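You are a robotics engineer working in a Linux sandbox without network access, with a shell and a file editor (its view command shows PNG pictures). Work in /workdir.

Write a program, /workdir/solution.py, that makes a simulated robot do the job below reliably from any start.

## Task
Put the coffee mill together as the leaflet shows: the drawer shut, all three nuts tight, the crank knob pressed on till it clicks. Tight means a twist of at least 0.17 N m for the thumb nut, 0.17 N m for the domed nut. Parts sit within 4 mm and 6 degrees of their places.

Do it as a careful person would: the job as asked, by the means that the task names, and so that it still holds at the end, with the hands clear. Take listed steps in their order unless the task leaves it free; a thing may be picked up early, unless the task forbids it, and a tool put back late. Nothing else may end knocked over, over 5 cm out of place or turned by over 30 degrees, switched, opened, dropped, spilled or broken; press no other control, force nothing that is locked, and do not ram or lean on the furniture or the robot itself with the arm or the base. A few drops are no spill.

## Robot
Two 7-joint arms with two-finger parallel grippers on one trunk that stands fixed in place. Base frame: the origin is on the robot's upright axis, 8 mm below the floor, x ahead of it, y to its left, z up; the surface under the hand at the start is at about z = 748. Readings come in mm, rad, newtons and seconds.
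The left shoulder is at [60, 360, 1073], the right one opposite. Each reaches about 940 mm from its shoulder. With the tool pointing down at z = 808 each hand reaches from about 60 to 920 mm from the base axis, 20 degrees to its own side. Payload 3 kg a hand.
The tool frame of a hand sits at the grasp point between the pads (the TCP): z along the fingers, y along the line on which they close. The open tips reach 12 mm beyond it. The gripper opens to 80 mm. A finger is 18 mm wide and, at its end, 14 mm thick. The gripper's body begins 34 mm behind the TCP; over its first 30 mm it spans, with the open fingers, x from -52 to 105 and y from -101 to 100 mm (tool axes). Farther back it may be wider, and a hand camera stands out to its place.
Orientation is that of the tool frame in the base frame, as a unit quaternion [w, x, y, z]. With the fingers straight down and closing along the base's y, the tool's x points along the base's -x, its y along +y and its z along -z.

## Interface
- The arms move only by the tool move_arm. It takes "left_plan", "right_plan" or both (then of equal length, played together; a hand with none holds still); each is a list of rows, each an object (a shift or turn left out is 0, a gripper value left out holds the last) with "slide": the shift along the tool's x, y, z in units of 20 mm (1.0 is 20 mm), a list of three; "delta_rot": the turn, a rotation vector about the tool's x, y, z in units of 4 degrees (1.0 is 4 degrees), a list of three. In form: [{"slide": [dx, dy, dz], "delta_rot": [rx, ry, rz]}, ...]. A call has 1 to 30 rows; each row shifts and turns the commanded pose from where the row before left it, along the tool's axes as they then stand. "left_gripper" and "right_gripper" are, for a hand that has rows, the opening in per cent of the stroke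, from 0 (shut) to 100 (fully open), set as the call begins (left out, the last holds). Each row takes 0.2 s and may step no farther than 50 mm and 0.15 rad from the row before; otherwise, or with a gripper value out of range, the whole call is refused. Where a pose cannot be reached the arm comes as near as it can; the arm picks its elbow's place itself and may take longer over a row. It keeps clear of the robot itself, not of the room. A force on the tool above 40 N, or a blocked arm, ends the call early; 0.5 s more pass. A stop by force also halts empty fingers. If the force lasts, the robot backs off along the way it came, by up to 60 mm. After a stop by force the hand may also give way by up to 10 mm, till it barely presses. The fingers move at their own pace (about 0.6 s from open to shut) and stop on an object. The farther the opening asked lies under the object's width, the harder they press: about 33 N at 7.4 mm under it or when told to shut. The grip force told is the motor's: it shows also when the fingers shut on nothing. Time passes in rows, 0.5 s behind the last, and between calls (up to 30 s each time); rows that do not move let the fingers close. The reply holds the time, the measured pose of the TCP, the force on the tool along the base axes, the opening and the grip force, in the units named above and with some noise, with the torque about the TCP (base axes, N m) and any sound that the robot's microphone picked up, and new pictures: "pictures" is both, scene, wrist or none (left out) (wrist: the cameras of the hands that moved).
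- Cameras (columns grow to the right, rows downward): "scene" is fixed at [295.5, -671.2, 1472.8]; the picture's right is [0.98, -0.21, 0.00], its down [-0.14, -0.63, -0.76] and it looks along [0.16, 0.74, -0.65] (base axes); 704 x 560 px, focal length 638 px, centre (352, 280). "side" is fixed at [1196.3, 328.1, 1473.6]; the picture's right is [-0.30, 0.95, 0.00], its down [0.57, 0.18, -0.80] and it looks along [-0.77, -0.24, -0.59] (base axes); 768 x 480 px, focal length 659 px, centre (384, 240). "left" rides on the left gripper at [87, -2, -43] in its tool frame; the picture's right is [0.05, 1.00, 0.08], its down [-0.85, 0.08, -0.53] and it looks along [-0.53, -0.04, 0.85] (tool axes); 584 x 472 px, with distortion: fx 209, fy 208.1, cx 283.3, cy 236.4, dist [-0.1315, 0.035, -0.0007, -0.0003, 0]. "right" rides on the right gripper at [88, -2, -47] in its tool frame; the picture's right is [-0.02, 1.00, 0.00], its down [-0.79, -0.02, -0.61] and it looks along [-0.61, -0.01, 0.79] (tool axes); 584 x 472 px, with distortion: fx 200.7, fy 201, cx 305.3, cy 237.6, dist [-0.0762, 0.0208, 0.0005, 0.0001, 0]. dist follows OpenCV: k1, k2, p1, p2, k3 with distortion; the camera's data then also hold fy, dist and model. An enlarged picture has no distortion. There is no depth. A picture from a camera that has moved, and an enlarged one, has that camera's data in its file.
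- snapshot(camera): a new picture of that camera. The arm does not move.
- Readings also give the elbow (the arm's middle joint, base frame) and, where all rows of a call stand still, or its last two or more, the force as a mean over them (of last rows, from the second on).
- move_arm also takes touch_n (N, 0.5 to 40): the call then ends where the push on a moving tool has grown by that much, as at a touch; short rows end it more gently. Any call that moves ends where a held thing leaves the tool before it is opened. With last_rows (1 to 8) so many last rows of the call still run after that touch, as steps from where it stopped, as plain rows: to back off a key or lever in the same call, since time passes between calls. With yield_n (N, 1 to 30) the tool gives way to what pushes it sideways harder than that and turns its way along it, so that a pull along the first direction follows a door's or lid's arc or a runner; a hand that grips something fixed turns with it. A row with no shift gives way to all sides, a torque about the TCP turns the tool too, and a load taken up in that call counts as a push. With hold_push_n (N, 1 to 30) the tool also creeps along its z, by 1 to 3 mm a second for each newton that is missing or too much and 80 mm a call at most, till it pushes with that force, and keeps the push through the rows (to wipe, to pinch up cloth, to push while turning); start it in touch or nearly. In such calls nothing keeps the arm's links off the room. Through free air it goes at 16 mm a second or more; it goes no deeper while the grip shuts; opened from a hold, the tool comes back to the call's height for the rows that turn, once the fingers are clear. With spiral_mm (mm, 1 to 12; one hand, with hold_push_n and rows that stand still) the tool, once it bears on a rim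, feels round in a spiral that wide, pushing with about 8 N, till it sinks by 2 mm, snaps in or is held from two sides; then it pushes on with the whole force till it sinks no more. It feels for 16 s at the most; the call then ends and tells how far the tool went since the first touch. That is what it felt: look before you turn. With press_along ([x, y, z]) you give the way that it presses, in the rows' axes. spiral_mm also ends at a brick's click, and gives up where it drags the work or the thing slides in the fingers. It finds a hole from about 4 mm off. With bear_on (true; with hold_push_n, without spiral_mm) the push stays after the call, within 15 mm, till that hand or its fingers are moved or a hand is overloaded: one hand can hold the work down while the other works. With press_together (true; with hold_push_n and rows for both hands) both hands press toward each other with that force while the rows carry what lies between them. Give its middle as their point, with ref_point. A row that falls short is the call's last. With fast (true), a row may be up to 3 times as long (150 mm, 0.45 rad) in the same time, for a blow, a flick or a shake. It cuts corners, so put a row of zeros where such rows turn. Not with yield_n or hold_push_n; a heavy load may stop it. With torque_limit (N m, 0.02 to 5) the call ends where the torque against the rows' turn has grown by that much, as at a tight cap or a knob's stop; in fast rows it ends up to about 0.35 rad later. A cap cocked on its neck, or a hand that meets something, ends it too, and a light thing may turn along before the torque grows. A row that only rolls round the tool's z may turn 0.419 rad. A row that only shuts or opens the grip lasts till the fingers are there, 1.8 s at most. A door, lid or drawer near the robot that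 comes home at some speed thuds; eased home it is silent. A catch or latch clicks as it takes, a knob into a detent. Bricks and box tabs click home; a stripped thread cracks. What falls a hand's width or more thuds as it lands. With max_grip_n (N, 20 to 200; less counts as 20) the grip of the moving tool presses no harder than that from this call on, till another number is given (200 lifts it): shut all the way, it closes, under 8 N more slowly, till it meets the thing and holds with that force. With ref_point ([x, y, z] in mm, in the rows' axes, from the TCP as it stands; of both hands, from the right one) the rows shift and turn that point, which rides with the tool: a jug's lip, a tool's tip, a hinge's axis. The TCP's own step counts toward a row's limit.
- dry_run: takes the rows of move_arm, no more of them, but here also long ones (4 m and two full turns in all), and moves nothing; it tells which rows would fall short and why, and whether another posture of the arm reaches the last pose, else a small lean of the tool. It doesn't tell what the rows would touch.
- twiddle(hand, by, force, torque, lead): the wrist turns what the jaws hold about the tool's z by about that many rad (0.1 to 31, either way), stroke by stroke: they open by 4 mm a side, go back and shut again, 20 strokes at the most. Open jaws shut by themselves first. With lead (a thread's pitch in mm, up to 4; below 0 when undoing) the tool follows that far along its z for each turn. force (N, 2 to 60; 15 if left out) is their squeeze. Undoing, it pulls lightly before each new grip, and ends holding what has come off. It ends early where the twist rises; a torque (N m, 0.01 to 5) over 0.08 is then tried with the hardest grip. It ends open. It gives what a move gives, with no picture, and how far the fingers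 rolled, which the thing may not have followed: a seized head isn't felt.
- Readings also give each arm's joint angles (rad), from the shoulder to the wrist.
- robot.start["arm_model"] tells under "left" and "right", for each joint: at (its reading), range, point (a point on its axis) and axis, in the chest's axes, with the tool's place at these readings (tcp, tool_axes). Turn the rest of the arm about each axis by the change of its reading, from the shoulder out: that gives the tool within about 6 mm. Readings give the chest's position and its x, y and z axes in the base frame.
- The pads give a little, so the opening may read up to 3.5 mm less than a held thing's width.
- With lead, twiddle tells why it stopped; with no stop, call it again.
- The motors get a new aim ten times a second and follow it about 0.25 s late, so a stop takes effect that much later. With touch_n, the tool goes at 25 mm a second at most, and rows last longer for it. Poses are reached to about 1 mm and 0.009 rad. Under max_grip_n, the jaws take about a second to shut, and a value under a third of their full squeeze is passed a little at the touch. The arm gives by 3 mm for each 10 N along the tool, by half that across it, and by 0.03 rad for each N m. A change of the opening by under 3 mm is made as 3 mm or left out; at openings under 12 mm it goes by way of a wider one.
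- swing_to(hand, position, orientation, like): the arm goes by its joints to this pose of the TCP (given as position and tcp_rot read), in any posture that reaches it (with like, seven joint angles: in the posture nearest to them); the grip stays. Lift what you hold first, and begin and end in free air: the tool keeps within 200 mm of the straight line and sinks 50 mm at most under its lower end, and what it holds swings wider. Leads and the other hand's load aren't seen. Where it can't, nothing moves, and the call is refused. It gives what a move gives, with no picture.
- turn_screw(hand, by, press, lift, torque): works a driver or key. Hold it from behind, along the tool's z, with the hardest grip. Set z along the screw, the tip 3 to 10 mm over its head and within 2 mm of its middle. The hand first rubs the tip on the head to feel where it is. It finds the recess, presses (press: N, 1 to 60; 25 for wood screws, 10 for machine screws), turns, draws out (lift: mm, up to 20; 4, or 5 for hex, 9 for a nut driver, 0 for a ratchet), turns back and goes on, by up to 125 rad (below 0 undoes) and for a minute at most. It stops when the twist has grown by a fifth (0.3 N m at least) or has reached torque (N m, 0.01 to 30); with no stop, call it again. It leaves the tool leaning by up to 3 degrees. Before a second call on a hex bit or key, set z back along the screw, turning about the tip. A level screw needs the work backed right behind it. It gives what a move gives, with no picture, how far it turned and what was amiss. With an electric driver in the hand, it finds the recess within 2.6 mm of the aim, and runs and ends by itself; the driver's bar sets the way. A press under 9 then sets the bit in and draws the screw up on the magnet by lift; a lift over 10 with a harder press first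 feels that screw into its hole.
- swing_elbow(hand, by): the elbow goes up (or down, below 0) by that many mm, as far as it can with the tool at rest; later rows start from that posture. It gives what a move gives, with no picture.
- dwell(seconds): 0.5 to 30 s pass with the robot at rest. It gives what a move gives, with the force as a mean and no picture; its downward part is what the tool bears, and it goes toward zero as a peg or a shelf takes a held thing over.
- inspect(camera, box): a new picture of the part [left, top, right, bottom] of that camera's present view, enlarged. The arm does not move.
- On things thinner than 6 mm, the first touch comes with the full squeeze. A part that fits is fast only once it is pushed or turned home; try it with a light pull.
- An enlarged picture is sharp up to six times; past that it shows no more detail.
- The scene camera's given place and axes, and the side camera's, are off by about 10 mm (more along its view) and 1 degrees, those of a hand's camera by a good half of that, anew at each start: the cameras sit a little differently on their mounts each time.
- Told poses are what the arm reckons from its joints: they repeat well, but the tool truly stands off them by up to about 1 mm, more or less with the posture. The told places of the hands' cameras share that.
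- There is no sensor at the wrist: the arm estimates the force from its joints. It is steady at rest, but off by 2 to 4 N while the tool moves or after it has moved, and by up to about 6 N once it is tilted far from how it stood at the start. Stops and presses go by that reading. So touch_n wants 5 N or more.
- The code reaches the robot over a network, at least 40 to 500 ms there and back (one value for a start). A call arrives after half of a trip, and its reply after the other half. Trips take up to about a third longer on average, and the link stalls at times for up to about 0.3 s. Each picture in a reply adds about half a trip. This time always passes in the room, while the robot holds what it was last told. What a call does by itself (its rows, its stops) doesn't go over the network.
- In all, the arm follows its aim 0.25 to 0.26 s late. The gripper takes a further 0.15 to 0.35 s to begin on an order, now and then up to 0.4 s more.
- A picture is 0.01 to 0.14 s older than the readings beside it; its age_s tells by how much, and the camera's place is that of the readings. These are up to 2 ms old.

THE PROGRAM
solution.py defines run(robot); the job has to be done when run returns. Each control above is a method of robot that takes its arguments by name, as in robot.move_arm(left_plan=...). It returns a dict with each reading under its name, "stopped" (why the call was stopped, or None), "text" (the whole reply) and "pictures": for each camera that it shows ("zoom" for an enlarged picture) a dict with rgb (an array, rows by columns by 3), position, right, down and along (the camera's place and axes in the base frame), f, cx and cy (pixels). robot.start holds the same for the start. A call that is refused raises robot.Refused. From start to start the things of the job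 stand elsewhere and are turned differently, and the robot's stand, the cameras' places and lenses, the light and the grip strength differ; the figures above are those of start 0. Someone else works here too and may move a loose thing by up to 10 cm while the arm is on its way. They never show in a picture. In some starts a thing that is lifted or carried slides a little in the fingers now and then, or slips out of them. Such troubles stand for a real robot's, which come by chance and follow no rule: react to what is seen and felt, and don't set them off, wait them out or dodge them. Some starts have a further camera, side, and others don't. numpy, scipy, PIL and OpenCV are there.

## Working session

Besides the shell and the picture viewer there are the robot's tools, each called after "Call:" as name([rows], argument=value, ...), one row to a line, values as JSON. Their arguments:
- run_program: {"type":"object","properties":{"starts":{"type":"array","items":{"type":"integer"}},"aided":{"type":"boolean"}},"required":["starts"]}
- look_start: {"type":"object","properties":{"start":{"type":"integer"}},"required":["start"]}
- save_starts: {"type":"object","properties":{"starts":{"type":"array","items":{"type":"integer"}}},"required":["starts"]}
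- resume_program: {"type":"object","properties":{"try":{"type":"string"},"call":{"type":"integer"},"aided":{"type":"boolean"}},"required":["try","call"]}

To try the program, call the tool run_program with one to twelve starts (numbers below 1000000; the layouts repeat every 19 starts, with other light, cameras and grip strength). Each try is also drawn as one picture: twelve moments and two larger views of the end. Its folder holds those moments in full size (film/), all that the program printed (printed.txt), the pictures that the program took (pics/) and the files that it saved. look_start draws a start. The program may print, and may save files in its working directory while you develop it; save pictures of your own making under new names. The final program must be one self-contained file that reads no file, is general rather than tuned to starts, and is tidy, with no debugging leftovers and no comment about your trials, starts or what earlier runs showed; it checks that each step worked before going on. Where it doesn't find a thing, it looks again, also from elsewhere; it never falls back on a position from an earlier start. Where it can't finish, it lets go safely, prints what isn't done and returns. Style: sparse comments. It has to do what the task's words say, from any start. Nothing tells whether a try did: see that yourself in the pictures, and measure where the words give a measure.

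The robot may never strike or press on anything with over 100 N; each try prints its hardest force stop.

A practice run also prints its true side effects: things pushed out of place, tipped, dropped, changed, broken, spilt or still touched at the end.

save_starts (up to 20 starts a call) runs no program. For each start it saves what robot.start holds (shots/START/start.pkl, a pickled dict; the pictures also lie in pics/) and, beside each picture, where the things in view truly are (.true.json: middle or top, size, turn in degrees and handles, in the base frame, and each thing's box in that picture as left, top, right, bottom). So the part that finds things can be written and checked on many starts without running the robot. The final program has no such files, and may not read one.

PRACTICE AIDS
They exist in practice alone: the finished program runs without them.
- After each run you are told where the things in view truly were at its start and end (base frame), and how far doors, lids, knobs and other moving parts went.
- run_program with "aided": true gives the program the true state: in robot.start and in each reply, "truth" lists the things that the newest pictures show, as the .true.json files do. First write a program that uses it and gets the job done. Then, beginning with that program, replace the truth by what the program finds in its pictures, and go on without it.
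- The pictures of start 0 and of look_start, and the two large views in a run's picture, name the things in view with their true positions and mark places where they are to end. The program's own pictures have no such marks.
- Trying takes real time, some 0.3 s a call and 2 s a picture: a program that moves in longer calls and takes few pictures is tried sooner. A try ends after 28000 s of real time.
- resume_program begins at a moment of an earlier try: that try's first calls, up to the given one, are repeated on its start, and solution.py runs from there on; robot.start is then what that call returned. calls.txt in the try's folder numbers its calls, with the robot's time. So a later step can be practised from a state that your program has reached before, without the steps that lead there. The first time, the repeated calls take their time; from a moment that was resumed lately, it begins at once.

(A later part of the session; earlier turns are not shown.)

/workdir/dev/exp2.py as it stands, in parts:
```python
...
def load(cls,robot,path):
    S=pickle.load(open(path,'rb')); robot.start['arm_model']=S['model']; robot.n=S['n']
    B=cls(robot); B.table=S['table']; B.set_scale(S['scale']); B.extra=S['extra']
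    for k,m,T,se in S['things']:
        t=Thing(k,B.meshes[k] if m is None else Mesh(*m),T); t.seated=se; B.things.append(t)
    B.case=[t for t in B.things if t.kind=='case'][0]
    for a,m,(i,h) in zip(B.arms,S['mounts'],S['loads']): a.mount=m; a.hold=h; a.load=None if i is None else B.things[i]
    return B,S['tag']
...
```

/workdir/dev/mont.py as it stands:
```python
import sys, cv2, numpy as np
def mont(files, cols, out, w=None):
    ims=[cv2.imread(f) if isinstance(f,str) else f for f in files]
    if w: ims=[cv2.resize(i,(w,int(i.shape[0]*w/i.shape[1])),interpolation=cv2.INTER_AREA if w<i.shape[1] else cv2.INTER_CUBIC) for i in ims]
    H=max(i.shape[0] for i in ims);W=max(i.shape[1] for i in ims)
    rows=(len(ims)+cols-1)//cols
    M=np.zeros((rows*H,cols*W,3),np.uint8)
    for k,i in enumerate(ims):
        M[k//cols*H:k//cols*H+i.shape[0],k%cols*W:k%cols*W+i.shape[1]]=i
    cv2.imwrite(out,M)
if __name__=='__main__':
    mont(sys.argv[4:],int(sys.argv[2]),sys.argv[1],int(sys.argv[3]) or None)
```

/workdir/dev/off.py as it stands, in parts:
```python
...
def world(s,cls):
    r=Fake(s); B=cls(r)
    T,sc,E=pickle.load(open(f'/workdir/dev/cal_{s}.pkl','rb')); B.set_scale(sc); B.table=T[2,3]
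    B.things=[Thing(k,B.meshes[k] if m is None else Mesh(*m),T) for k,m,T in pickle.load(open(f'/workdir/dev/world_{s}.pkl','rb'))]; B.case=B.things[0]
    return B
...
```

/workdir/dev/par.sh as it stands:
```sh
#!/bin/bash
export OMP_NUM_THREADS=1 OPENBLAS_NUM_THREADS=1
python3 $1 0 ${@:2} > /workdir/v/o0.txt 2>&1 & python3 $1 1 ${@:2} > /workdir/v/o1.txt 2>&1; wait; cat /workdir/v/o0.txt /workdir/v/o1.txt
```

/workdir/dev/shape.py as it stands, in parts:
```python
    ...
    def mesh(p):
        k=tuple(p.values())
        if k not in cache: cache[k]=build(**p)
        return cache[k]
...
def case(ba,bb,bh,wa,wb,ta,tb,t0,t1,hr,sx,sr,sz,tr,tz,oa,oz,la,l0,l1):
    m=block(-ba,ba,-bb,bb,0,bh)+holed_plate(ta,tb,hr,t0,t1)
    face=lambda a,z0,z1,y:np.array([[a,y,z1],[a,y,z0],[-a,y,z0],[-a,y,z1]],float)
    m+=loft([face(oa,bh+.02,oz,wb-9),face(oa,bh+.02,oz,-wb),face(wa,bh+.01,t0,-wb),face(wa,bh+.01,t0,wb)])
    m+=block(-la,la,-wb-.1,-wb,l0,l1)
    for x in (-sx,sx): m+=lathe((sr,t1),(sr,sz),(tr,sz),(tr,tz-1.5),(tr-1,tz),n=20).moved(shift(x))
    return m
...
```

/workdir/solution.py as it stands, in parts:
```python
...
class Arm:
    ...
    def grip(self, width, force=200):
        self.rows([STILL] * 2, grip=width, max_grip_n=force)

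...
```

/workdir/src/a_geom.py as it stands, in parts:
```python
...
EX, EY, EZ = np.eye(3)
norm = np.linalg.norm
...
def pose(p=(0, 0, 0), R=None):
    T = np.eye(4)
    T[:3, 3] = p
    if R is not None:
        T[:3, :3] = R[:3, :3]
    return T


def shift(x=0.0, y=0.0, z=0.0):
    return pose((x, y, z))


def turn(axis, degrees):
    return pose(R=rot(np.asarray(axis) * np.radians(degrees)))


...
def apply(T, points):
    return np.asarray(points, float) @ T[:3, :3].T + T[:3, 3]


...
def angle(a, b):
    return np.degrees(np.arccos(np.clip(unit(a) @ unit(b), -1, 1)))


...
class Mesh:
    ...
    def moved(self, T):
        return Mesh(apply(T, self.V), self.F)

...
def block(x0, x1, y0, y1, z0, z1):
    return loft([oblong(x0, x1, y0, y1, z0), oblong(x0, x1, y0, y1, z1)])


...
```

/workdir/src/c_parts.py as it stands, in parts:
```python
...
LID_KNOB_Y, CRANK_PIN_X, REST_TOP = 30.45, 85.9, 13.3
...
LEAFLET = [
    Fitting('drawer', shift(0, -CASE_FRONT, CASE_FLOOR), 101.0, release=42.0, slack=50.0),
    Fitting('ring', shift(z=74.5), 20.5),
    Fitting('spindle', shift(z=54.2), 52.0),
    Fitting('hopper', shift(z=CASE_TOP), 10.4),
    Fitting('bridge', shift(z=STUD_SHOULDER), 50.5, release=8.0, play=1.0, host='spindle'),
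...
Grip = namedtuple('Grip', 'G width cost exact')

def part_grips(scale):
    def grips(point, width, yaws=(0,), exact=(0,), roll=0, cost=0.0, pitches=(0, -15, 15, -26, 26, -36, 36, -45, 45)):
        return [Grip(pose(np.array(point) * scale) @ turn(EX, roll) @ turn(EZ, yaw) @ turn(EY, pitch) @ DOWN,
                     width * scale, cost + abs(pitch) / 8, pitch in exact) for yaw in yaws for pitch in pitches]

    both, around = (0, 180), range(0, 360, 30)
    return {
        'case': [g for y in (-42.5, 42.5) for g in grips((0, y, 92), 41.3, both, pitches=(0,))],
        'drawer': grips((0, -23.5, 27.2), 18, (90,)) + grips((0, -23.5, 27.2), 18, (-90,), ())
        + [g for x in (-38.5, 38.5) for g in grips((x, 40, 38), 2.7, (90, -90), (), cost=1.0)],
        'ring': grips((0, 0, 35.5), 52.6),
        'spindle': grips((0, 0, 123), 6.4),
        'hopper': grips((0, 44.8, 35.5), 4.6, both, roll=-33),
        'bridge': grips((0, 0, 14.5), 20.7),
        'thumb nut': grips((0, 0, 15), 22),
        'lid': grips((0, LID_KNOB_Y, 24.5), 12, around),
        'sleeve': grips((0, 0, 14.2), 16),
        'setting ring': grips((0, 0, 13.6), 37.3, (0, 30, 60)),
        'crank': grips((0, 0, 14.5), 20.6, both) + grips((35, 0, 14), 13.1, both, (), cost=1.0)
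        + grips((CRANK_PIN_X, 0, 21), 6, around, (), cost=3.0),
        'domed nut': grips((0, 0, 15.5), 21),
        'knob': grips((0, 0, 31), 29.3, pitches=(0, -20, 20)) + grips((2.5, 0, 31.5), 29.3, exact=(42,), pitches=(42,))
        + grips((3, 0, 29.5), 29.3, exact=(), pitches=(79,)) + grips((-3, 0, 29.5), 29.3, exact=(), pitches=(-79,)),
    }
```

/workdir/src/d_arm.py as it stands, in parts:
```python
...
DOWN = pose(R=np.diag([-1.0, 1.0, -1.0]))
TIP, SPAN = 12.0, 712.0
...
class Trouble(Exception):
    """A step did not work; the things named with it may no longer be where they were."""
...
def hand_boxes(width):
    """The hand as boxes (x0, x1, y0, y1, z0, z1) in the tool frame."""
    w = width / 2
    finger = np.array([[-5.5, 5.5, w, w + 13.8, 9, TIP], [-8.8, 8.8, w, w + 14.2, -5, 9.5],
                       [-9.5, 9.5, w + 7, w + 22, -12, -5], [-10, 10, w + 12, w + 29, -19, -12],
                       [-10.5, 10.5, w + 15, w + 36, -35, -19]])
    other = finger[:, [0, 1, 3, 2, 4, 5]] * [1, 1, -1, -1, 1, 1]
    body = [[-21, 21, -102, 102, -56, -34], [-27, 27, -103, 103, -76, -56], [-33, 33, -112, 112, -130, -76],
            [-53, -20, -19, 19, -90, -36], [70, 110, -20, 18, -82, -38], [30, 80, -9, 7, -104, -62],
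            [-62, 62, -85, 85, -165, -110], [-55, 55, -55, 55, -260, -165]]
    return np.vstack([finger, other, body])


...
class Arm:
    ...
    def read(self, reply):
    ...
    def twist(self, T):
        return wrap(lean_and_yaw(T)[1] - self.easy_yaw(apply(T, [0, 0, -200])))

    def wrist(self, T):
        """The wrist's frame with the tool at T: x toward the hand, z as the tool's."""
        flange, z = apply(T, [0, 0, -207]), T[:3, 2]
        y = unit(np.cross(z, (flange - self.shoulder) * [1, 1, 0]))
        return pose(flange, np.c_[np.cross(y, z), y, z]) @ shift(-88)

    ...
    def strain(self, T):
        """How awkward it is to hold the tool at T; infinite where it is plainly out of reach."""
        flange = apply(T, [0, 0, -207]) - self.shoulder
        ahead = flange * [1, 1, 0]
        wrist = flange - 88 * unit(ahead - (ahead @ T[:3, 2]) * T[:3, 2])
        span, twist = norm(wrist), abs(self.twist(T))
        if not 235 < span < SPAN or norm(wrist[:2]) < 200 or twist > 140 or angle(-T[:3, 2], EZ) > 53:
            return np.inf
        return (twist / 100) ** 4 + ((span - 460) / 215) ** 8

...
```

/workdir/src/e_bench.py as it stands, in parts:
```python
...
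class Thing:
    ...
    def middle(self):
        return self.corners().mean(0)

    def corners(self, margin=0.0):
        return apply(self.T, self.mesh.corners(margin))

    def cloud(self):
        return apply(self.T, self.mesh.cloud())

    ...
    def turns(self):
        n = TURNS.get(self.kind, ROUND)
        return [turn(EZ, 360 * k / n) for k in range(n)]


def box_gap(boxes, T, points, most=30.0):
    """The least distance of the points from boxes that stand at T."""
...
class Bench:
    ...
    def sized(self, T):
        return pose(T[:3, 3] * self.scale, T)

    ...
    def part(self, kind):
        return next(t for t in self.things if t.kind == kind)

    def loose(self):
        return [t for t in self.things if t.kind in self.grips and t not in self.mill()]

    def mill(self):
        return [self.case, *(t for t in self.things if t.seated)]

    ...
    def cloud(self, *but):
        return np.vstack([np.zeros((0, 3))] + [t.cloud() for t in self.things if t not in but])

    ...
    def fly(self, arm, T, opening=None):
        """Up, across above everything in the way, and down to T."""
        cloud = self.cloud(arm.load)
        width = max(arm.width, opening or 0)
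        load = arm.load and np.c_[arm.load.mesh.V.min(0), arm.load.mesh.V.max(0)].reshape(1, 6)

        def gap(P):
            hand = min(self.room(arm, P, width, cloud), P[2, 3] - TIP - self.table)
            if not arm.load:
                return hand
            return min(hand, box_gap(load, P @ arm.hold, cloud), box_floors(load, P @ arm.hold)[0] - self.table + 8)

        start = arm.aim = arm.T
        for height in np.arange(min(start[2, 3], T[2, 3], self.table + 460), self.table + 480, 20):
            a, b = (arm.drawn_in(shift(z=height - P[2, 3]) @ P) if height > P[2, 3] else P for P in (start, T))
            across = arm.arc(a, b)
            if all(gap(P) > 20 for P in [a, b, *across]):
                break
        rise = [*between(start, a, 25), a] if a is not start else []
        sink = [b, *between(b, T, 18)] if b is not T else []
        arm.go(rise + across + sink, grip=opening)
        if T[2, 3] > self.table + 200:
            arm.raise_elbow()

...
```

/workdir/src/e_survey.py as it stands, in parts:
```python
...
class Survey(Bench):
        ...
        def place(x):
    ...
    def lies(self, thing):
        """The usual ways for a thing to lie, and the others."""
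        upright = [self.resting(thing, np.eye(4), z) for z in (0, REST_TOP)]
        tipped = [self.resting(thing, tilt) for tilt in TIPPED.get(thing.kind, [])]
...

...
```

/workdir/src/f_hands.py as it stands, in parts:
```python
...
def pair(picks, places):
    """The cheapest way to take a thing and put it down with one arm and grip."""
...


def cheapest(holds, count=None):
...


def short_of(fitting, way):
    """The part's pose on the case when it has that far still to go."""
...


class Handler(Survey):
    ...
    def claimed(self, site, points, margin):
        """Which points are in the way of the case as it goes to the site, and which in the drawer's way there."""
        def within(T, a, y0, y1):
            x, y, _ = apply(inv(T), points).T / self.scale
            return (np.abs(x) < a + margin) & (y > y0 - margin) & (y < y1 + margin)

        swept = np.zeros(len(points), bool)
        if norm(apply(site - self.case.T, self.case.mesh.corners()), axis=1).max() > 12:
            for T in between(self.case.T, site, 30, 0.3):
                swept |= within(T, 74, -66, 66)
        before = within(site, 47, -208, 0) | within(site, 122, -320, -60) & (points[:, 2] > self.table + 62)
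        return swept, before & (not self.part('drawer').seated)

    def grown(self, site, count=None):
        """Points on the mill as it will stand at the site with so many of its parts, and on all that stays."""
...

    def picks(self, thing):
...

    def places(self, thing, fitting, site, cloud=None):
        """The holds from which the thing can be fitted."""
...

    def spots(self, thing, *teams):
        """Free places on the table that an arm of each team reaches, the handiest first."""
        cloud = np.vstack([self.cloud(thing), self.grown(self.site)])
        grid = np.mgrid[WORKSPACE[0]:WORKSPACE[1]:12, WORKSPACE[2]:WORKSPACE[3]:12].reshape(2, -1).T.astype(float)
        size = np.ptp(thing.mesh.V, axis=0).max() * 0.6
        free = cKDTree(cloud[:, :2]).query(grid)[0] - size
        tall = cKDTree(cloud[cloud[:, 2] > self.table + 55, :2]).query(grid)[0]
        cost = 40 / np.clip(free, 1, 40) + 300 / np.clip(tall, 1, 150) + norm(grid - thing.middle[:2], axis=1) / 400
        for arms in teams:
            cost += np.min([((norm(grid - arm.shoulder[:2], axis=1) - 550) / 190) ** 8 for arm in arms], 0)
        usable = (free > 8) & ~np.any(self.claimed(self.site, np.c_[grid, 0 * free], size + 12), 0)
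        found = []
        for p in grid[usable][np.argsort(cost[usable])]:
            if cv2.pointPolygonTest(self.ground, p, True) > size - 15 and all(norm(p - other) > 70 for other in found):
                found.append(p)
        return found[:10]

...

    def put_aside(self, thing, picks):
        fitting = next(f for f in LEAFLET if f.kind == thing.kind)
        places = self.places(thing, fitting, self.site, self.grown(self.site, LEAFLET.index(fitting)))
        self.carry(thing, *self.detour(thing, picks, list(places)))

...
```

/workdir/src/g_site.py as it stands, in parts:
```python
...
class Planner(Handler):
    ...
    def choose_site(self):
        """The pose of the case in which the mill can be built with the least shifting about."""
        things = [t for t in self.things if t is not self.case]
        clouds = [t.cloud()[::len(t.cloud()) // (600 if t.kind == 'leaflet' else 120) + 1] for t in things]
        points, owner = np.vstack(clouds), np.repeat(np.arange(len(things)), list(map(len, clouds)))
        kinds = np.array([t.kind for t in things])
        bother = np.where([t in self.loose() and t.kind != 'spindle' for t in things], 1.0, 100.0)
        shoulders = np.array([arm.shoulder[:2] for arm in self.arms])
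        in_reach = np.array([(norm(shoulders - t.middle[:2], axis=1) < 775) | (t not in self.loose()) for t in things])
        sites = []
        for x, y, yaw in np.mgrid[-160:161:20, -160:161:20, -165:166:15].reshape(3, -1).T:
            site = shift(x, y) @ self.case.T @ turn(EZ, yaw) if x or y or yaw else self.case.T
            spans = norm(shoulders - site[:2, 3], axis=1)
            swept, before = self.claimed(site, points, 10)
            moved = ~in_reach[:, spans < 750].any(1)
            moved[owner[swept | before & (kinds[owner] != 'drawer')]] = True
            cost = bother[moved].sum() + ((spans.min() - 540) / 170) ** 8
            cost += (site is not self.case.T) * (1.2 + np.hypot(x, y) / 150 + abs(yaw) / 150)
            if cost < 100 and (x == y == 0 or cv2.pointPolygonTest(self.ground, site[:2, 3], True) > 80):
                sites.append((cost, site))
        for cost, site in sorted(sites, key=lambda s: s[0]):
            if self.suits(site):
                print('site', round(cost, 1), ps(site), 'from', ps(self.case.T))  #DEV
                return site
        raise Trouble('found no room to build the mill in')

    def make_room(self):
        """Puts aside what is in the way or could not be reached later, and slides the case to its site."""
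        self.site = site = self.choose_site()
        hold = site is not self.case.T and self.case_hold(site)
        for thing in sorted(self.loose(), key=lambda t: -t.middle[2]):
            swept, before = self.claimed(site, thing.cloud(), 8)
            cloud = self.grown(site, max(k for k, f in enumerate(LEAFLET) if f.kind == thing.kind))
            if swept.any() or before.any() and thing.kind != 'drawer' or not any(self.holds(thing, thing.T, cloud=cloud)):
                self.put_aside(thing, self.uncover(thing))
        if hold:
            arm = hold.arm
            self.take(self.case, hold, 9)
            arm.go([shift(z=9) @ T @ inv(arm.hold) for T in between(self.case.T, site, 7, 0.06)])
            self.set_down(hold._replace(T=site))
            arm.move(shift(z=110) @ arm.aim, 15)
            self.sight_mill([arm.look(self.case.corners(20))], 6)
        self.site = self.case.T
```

View /workdir/v/a.png

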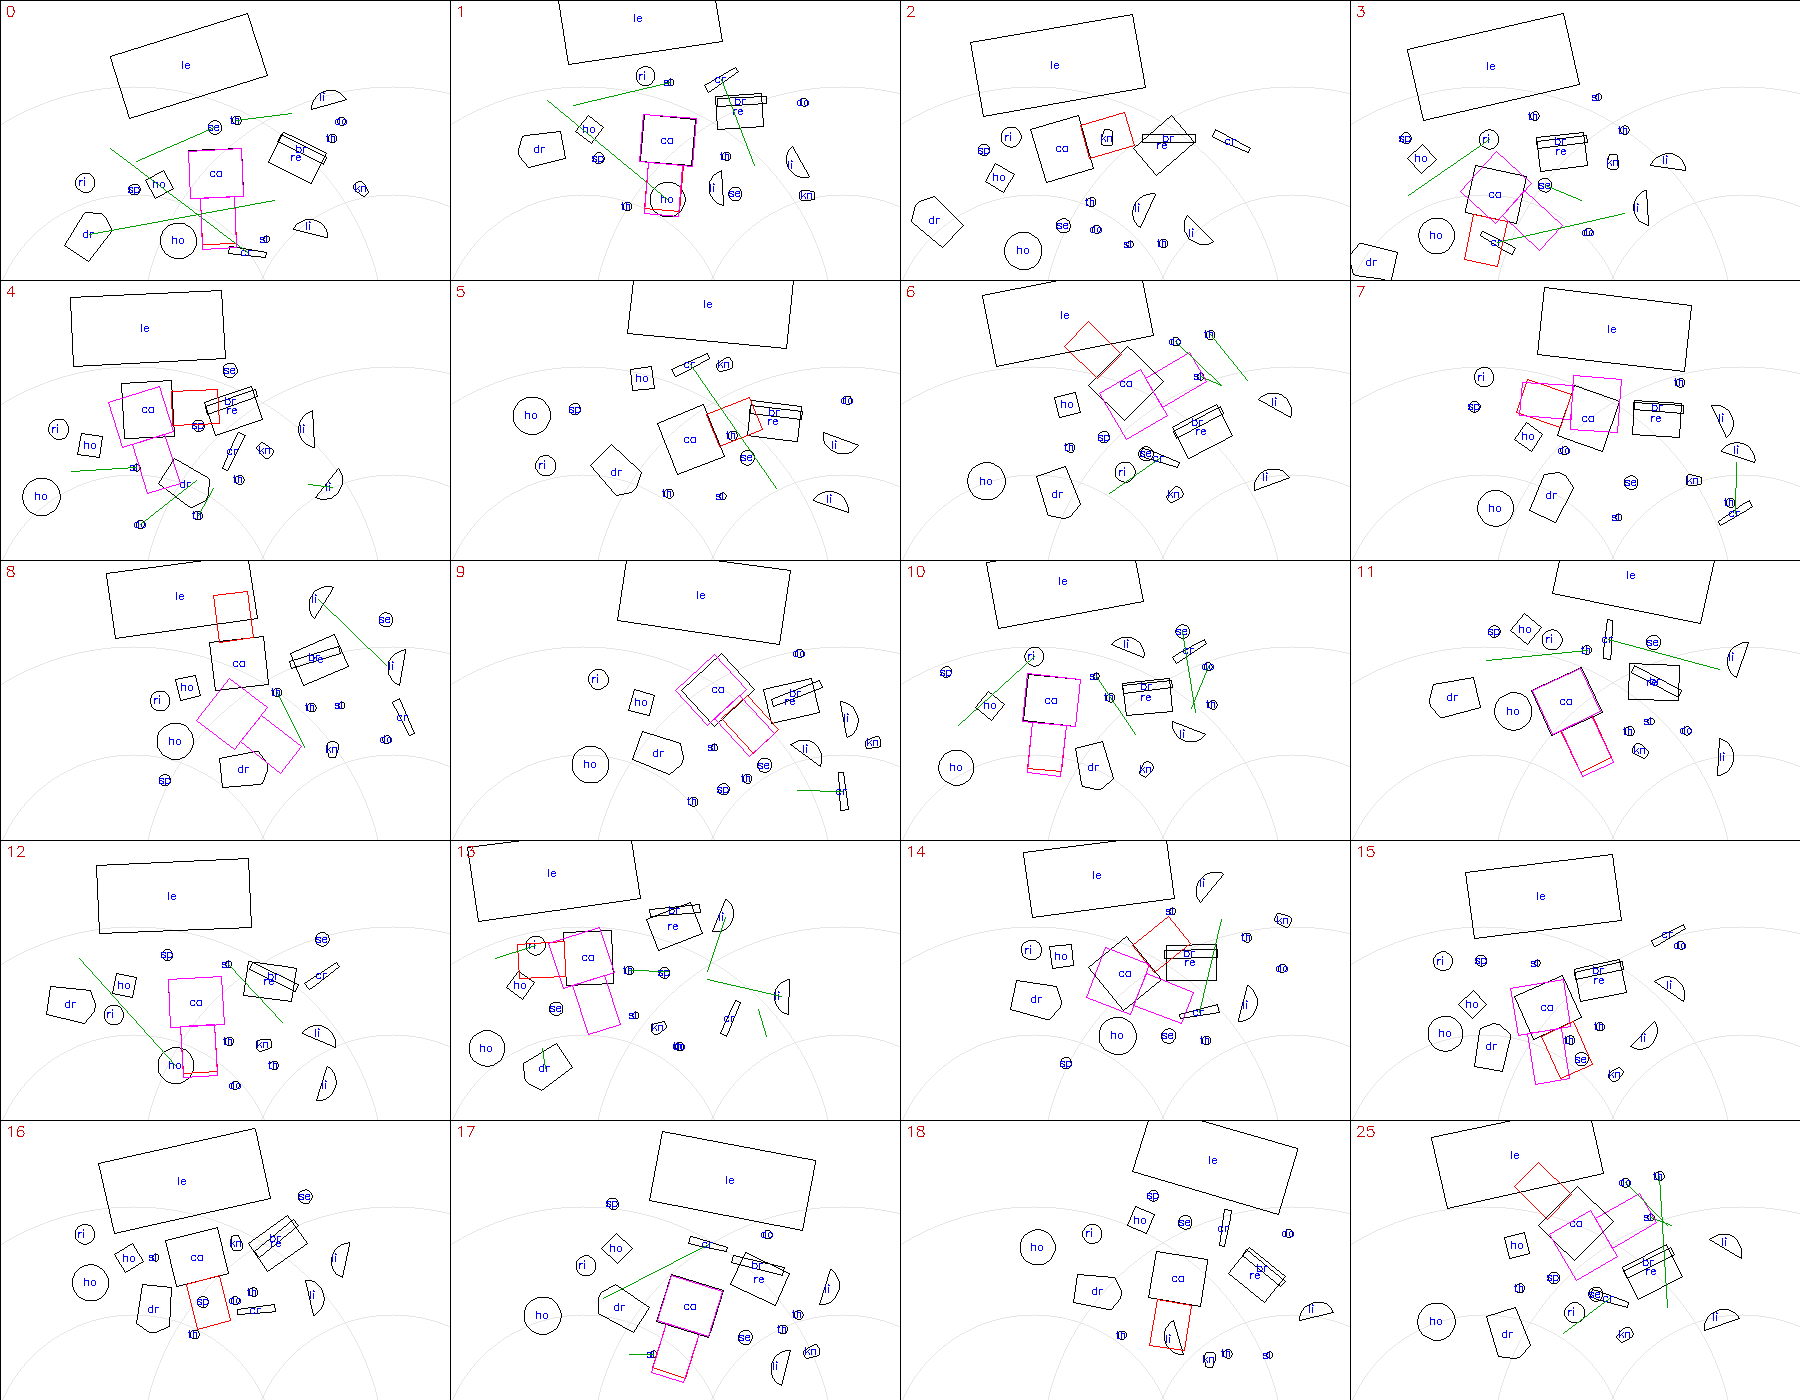

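```bash
cd /workdir && python3 - <<'EOF'
p='src/c_parts.py'; s=open(p).read()
a=s.index("def part_grips")
s=s[:a]+'''def part_grips(scale):
    def grips(point, width, yaws=(0,), exact=15, roll=0, cost=0.0, pitches=(0, -15, 15, -26, 26, -36, 36, -45, 45)):
        return [Grip(pose(np.array(point) * scale) @ turn(EX, roll) @ turn(EZ, yaw) @ turn(EY, pitch) @ DOWN,
                     width * scale, cost + abs(pitch) / 8, abs(pitch) <= exact) for pitch in pitches for yaw in yaws]

    both, round_about, never = (0, 180), range(0, 360, 30), -1
    return {
        'case': [g for y in (-42.5, 42.5) for g in grips((0, y, 92), 41.3, both, pitches=(0,))],
        'drawer': grips((0, -23.5, 27.2), 18, (90,), 0) + grips((0, -23.5, 27.2), 18, (-90,), never)
        + [g for x in (-38.5, 38.5) for g in grips((x, 40, 38), 2.7, (90, -90), never, cost=1.0)],
        'ring': grips((0, 0, 35.5), 52.6),
        'spindle': grips((0, 0, 123), 6.4, exact=26),
        'hopper': grips((0, 44.8, 35.5), 4.6, both, roll=-33),
        'bridge': grips((0, 0, 14.5), 20.7, exact=0),
        'thumb nut': grips((0, 0, 15), 22),
        'lid': grips((0, LID_KNOB_Y, 24.5), 12, round_about),
        'sleeve': grips((0, 0, 14.2), 16),
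        'setting ring': grips((0, 0, 13.6), 37.3, (0, 30, 60), 0),
        'crank': grips((0, 0, 14.5), 20.6, both, 0) + grips((35, 0, 14), 13.1, both, never, cost=1.0)
        + grips((CRANK_PIN_X, 0, 21), 6, round_about, never, cost=3.0),
        'domed nut': grips((0, 0, 15.5), 21),
        'knob': grips((0, 0, 31), 29.3, pitches=(0, -15, 15)) + grips((-2.5, 0, 31.5), 29.3, exact=42, pitches=(-42,))
        + [g for x in (-1, 1) for g in grips((3 * x, 0, 29.5), 29.3, exact=never, pitches=(79 * x, 59 * x, 99 * x))],
    }
'''
open(p,'w').write(s)
p='src/g_site.py'; s=open(p).read()
s=s.replace("bother = np.where([t in self.loose() and t.kind != 'spindle' for t in things], 1.0, 100.0)","bother = np.where([t in self.loose() for t in things], 1.0 + 6 * (kinds == 'spindle'), 100.0)")
s=s.replace("axis=1) < 775)","axis=1) < 800)")
open(p,'w').write(s)
p='src/d_arm.py'; s=open(p).read()
s=s.replace("[[-5.5, 5.5, w, w + 13.8, 9, TIP]","[[-5.5, 5.5, w, w + 13.8, 9, TIP]")
open(p,'w').write(s)
EOF
cat > dev/t.py <<'EOF'
exec(open('/workdir/dev/off.py').read())
for s in (14,15):
    B=world(s,Planner); B.ground=cv2.convexHull(np.float32(B.cloud()[:,:2])); B.site=B.case.T=B.choose_site(); d=B.part('drawer')
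    pi=B.picks(d); pl=list(B.places(d,LEAFLET[0],B.site)); print([(h.arm.side,round(h.cost,1),h.grip.exact) for h in pi[:8]],[(h.arm.side,h.cost) for h in pl],B.spots(d,B.arms))
EOF
python3 dev/t.py
```

```text
site 4.8 [608.3  124.99 733.5 ] yaw -21.0 tilt 0.0 from [628.3  104.99 733.5 ] yaw 39.0 tilt 0.0
[('left', np.float64(1.1), False), ('left', np.float64(2.1), False), ('left', np.float64(2.1), False), ('left', np.float64(2.9), False), ('left', np.float64(3.0), False), ('left', np.float64(3.9), False), ('left', np.float64(3.9), False), ('left', np.float64(4.0), False)] [('right', np.float64(1.320702078722884))] [array([528., 328.])]
site 1.4 [535.02 200.14 739.05] yaw -80.8 tilt 0.0 from [535.02 180.14 739.05] yaw -65.8 tilt 0.0
[('left', np.float64(2.1), False), ('left', np.float64(2.5), False), ('left', np.float64(3.9), False), ('right', np.float64(4.9), False), ('right', np.float64(4.9), False), ('right', np.float64(5.7), False), ('right', np.float64(6.5), False), ('right', np.float64(6.9), False)] [('left', np.float64(2.803239517065178)), ('right', np.float64(3.0858678271913673))] []
```

```bash
cd /workdir && python3 - <<'EOF'
p='src/f_hands.py'; s=open(p).read()
a=s.index("    def spots("); b=s.index("    def put_aside(")
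s=s[:a]+'''    def in_the_way(self, thing, points, margin):
        swept, before = self.claimed(self.site, points, margin)
        return swept if thing.kind == 'drawer' or self.part('drawer').seated else swept | before

    def spots(self, thing, cloud, *teams):
        """Free places on the table that an arm of each team reaches, the handiest first."""
        grid = np.mgrid[WORKSPACE[0]:WORKSPACE[1]:12, WORKSPACE[2]:WORKSPACE[3]:12].reshape(2, -1).T.astype(float)
        size = np.ptp(thing.mesh.V, axis=0)[:2].mean() / 2
        free = cKDTree(cloud[:, :2]).query(grid)[0] - size
        tall = cKDTree(cloud[cloud[:, 2] > self.table + 55, :2]).query(grid)[0]
        cost = 60 / np.clip(free, 1, 45) + 300 / np.clip(tall, 1, 130) + norm(grid - thing.middle[:2], axis=1) / 300
        for arms in teams:
            cost += np.min([((norm(grid - arm.shoulder[:2], axis=1) - 550) / 190) ** 8 for arm in arms], 0)
        usable = (free > 8) & ~self.in_the_way(thing, np.c_[grid, 0 * free], size + 20)
        found = []
        for p in grid[usable][np.argsort(cost[usable])]:
            if cv2.pointPolygonTest(self.ground, p, True) > size - 10 and all(norm(p - other) > 60 for other in found):
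                found.append(p)
        return found[:12]

    def detour(self, thing, picks, places):
        """A way to put the thing where it can be taken with a grip that suits its place."""
        later = np.vstack([self.cloud(thing, *self.mill()), self.grown(self.site)])
        cloud = np.vstack([later, self.case.cloud()])
        lie = self.lies(thing)[0][-1 if thing.kind == 'knob' else 0]
        yaws = range(0, 360 if thing.kind == 'knob' else 360 // len(thing.turns()), 30)
        picks, places = ([h for arm in self.arms for h in cheapest((h for h in holds if h.arm is arm), 4)]
                         for holds in (picks, places))
        for spot in self.spots(thing, cloud, {h.arm for h in picks}, {h.arm for h in places}) if picks and places else []:
            ways = []
            for T in (shift(*spot) @ turn(EZ, yaw) @ lie for yaw in yaws):
                if box_gap(thing.mesh.box(), T, cloud) > 9 and not self.in_the_way(thing, apply(T, thing.mesh.cloud()), 14).any():
                    then = pair([h for b in places for h in self.holds(thing, T, [b.grip], [b.arm], later)], places)
                    first = then and pair(picks, [h for a in picks for h in self.holds(thing, T, [a.grip], [a.arm])])
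                    ways += [first + then] if first else []
            if ways:
                return min(ways, key=lambda way: sum(h.cost for h in way))[:2]
        raise Trouble(f'found no way to take the {thing.kind}')

'''+s[b:]
s=s.replace('''        before = within(site, 47, -208, 0) | within(site, 122, -320, -60) & (points[:, 2] > self.table + 62)
        return swept, before & (not self.part('drawer').seated)''','''        return swept, within(site, 47, -200, 0) | within(site, 118, -310, -70) & (points[:, 2] > self.table + 62)''')
open(p,'w').write(s)
p='src/g_site.py'; s=open(p).read()
s=s.replace('''            swept, before = self.claimed(site, thing.cloud(), 8)
''','').replace("if swept.any() or before.any() and thing.kind != 'drawer' or not","if self.in_the_way(thing, thing.cloud(), 8).any() or not")
open(p,'w').write(s)
p='src/a_geom.py'; s=open(p).read()
s=s.replace('''    def corners(self, margin=0.0):
        lo, hi = self.V.min(0) - margin, self.V.max(0) + margin
        return block(lo[0], hi[0], lo[1], hi[1], lo[2], hi[2]).V
''','''    def box(self, margin=0.0):
        return np.c_[self.V.min(0) - margin, self.V.max(0) + margin].reshape(1, 6)

    def corners(self, margin=0.0):
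        return block(*self.box(margin)[0]).V
''')
open(p,'w').write(s)
p='src/e_bench.py'; s=open(p).read()
s=s.replace("load = arm.load and np.c_[arm.load.mesh.V.min(0), arm.load.mesh.V.max(0)].reshape(1, 6)","load = arm.load and arm.load.mesh.box()")
open(p,'w').write(s)
EOF
dev/par.sh dev/t_plan.py | grep -v ^site | sed -E 's/ [a-z]{3}[LR][1-4]>[1-5]//g'; python3 dev/mont.py v/a.png 4 450 v/p??.png
```

```text
0 [craR1>1] | [draL1>2] [setL7>6] knoR6>6 team 0.5 left 242 7 14
2 FAIL found no way to take the knob -1799072150 1799072156
4 casL5 | [lidR1>1] [domL4>4] knoL6>6 team 0.8 left 245 5 13
6 [sleR1>1] casL2 | thuR5>3 [craL4>4] domR7>3 knoL6>6 team 0.7 left 232 6 14
8 casR4 | [lidR8>5] knoR6>6 team 0.6 left 236 5 11
10 | sleL8>4 [setR7>6] knoL6>6 team 1.5 left 231 5 10
12 [hopL4>4] | [knoR9>8] knoR6>6 team 0.6 left 243 7 14
14 [craR1>1] casR3 | FAIL found no way to take the drawer 7 1
16 [spiL1>1] [briR1>1] FAIL found no way to take the knob -1799072256 1799072263
18 [lidL1>1] [setR3>1] | [draL1>1] [craR4>4] [knoR9>8] knoR6>6 team 0.6 right 126 9 15
1 [hopL5>4] | sleL7>4 [craR7>6] knoR6>6 team 0.6 left 236 7 12
3 casL1 | [setR6>3] [craR1>2] knoR7>6 team 0.7 left 253 5 14
5 casR1 | [draL2>3] [craL5>3] [knoR17>14] knoR7>6 team 0.6 left 238 5 13
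7 casL1 | [draL1>2] [craL4>2] domL8>3 knoR6>6 team 0.6 left 231 5 15
9 casL1 | [craR4>4] knoR7>6 team 0.6 left 228 5 12
11 | thuL7>3 [craR10>8] [knoR8>8] knoR6>6 team 0.6 left 237 5 13
13 casL5 | [draL2>2] [thuR1>1] [lidR1>1] [lidR4>3] knoR7>9 team 1.2 left 245 5 15
15 casL1 | [draL2>6] thuR6>3 [sleL7>6] knoR6>6 team 0.6 left 245 6 15
17 [sleR2>1] | [craL6>8] knoR8>6 team 1.9 right 100 8 13
25 [sleR1>1] casL2 | thuR5>4 [craL4>4] setL5>1 domR6>3 knoL6>6 team 0.7 left 232 6 15
```

```bash
cd /workdir && python3 - <<'EOF'
p='src/c_parts.py'; s=open(p).read()
s=s.replace("width * scale, cost + abs(pitch) / 8, abs(pitch) <= exact)","width * scale, cost, abs(pitch) <= exact)")
s=s.replace("""exact=never, pitches=(79 * x, 59 * x, 99 * x))],""","""exact=never, pitches=(79 * x, 59 * x, 99 * x))]
        + grips((0, 7, 20), 39.3, both, never, -90, 2.0, (0,)),""")
open(p,'w').write(s)
p='src/d_arm.py'; s=open(p).read()
s=s.replace("""        span, twist = norm(wrist), abs(self.twist(T))
        if not 235 < span < SPAN or norm(wrist[:2]) < 200 or twist > 140 or angle(-T[:3, 2], EZ) > 53:
            return np.inf
        return (twist / 100) ** 4 + ((span - 460) / 215) ** 8""","""        span, twist, lean = norm(wrist), abs(self.twist(T)), angle(-T[:3, 2], EZ)
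        if not 235 < span < SPAN or norm(wrist[:2]) < 200 or twist > 140 or lean > 53:
            return np.inf
        return (twist / 100) ** 4 + ((span - 460) / 215) ** 8 + lean / 8""")
open(p,'w').write(s)
p='src/f_hands.py'; s=open(p).read()
s=s.replace("size = np.ptp(thing.mesh.V, axis=0)[:2].mean() / 2","size = np.ptp(thing.mesh.V, axis=0)[:2].min() / 2")
s=s.replace("cost = 60 / np.clip(free, 1, 45)","cost = 80 / np.clip(free, 1, 60)")
s=s.replace("True) > size - 10 and","True) > 30 and")
open(p,'w').write(s)
p='src/g_site.py'; s=open(p).read()
s=s.replace("""            cost = bother[moved].sum()""","""            moved[kinds == 'drawer'] |= all(arm.strain(site @ at_drawer) == np.inf for arm in bringers)
            cost = bother[moved].sum()""")
s=s.replace("""        sites = []
""","""        by_knob = self.grips['drawer'][0]
        bringers = [hold.arm for hold in self.holds(self.part('drawer'), self.part('drawer').T, [by_knob])]
        at_drawer, sites = self.sized(short_of(LEAFLET[0], 110)) @ by_knob.G, []
""")
s=s.replace("1.0 + 6 * (kinds == 'spindle'), 100.0)","1.0 + 8 * (kinds == 'spindle') + (kinds == 'drawer'), 100.0)")
open(p,'w').write(s)
EOF
dev/par.sh dev/t_plan.py | grep -v ^site | sed -E 's/ [a-z]{3}[LR][1-4]>[1-5]//g; s/ hop[LR].>.//'; python3 dev/mont.py v/a.png 4 450 v/p??.png
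```

```text
0 [craR1>1] | [draL1>2] [setL7>6] knoR6>6 team 4.3 left 242 8 14
2 [knoR8>6] casL1 | [lidR1>1] [setR1>1] knoR6>7 team 4.5 left 246 8 14
4 casL5 | [lidR1>1] [domL4>4] knoL6>6 team 4.6 left 245 6 13
6 [sleR1>1] casL2 | thuR5>3 [craL4>4] domR7>3 knoL6>6 team 4.4 left 232 7 15
8 casR4 | [lidR8>5] knoR6>6 team 4.3 left 236 6 13
10 | sleL8>4 [setR7>6] knoL6>6 team 5.2 left 231 7 11
12 [hopL8>8] | [knoL1>1] knoR6>6 team 4.3 left 243 9 15
14 [hopR8>8] casL3 | [draL2>3] [lidR7>4] sleR5>4 [craR1>1] [knoR1>1] knoR6>6 team 4.4 left 235 9 17
16 [spiL1>1] [knoR12>10] [thuL1>1] FAIL found no way to take the sleeve -1799072510 1799072524
18 [lidL1>1] [setR3>1] | [draL1>1] [craR4>4] [knoL2>1] knoR6>6 team 4.3 right 126 10 15
1 [hopL9>9] | sleL7>4 [craR7>6] knoR6>6 team 4.4 left 236 8 13
3 casL1 | [setR6>3] [craR1>2] knoR6>6 team 4.4 left 253 6 14
5 casR1 | [draL2>3] [craL5>3] [knoR7>5] knoL8>6 team 4.3 left 238 6 13
7 casL1 | [draL1>2] [craL4>2] domL8>3 knoR6>6 team 4.4 left 231 5 15
9 casL1 | [craR4>5] knoR6>6 team 4.4 left 228 6 14
11 | thuL7>3 [craR10>8] [knoL1>1] knoR6>6 team 4.4 left 237 6 15
13 casL5 | [draL2>2] [thuR1>1] [lidR1>1] [lidR4>3] knoR6>9 team 4.9 left 245 5 16
15 casL1 | [draL2>6] thuR6>3 [sleL7>6] knoR6>6 team 4.3 left 245 7 17
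17 [sleL1>1] | [craL6>6] knoR7>6 team 5.6 right 100 8 14
25 [sleR1>1] casL2 | thuR5>4 [craL4>4] setL5>1 domR6>3 knoL6>6 team 4.4 left 232 7 15
```

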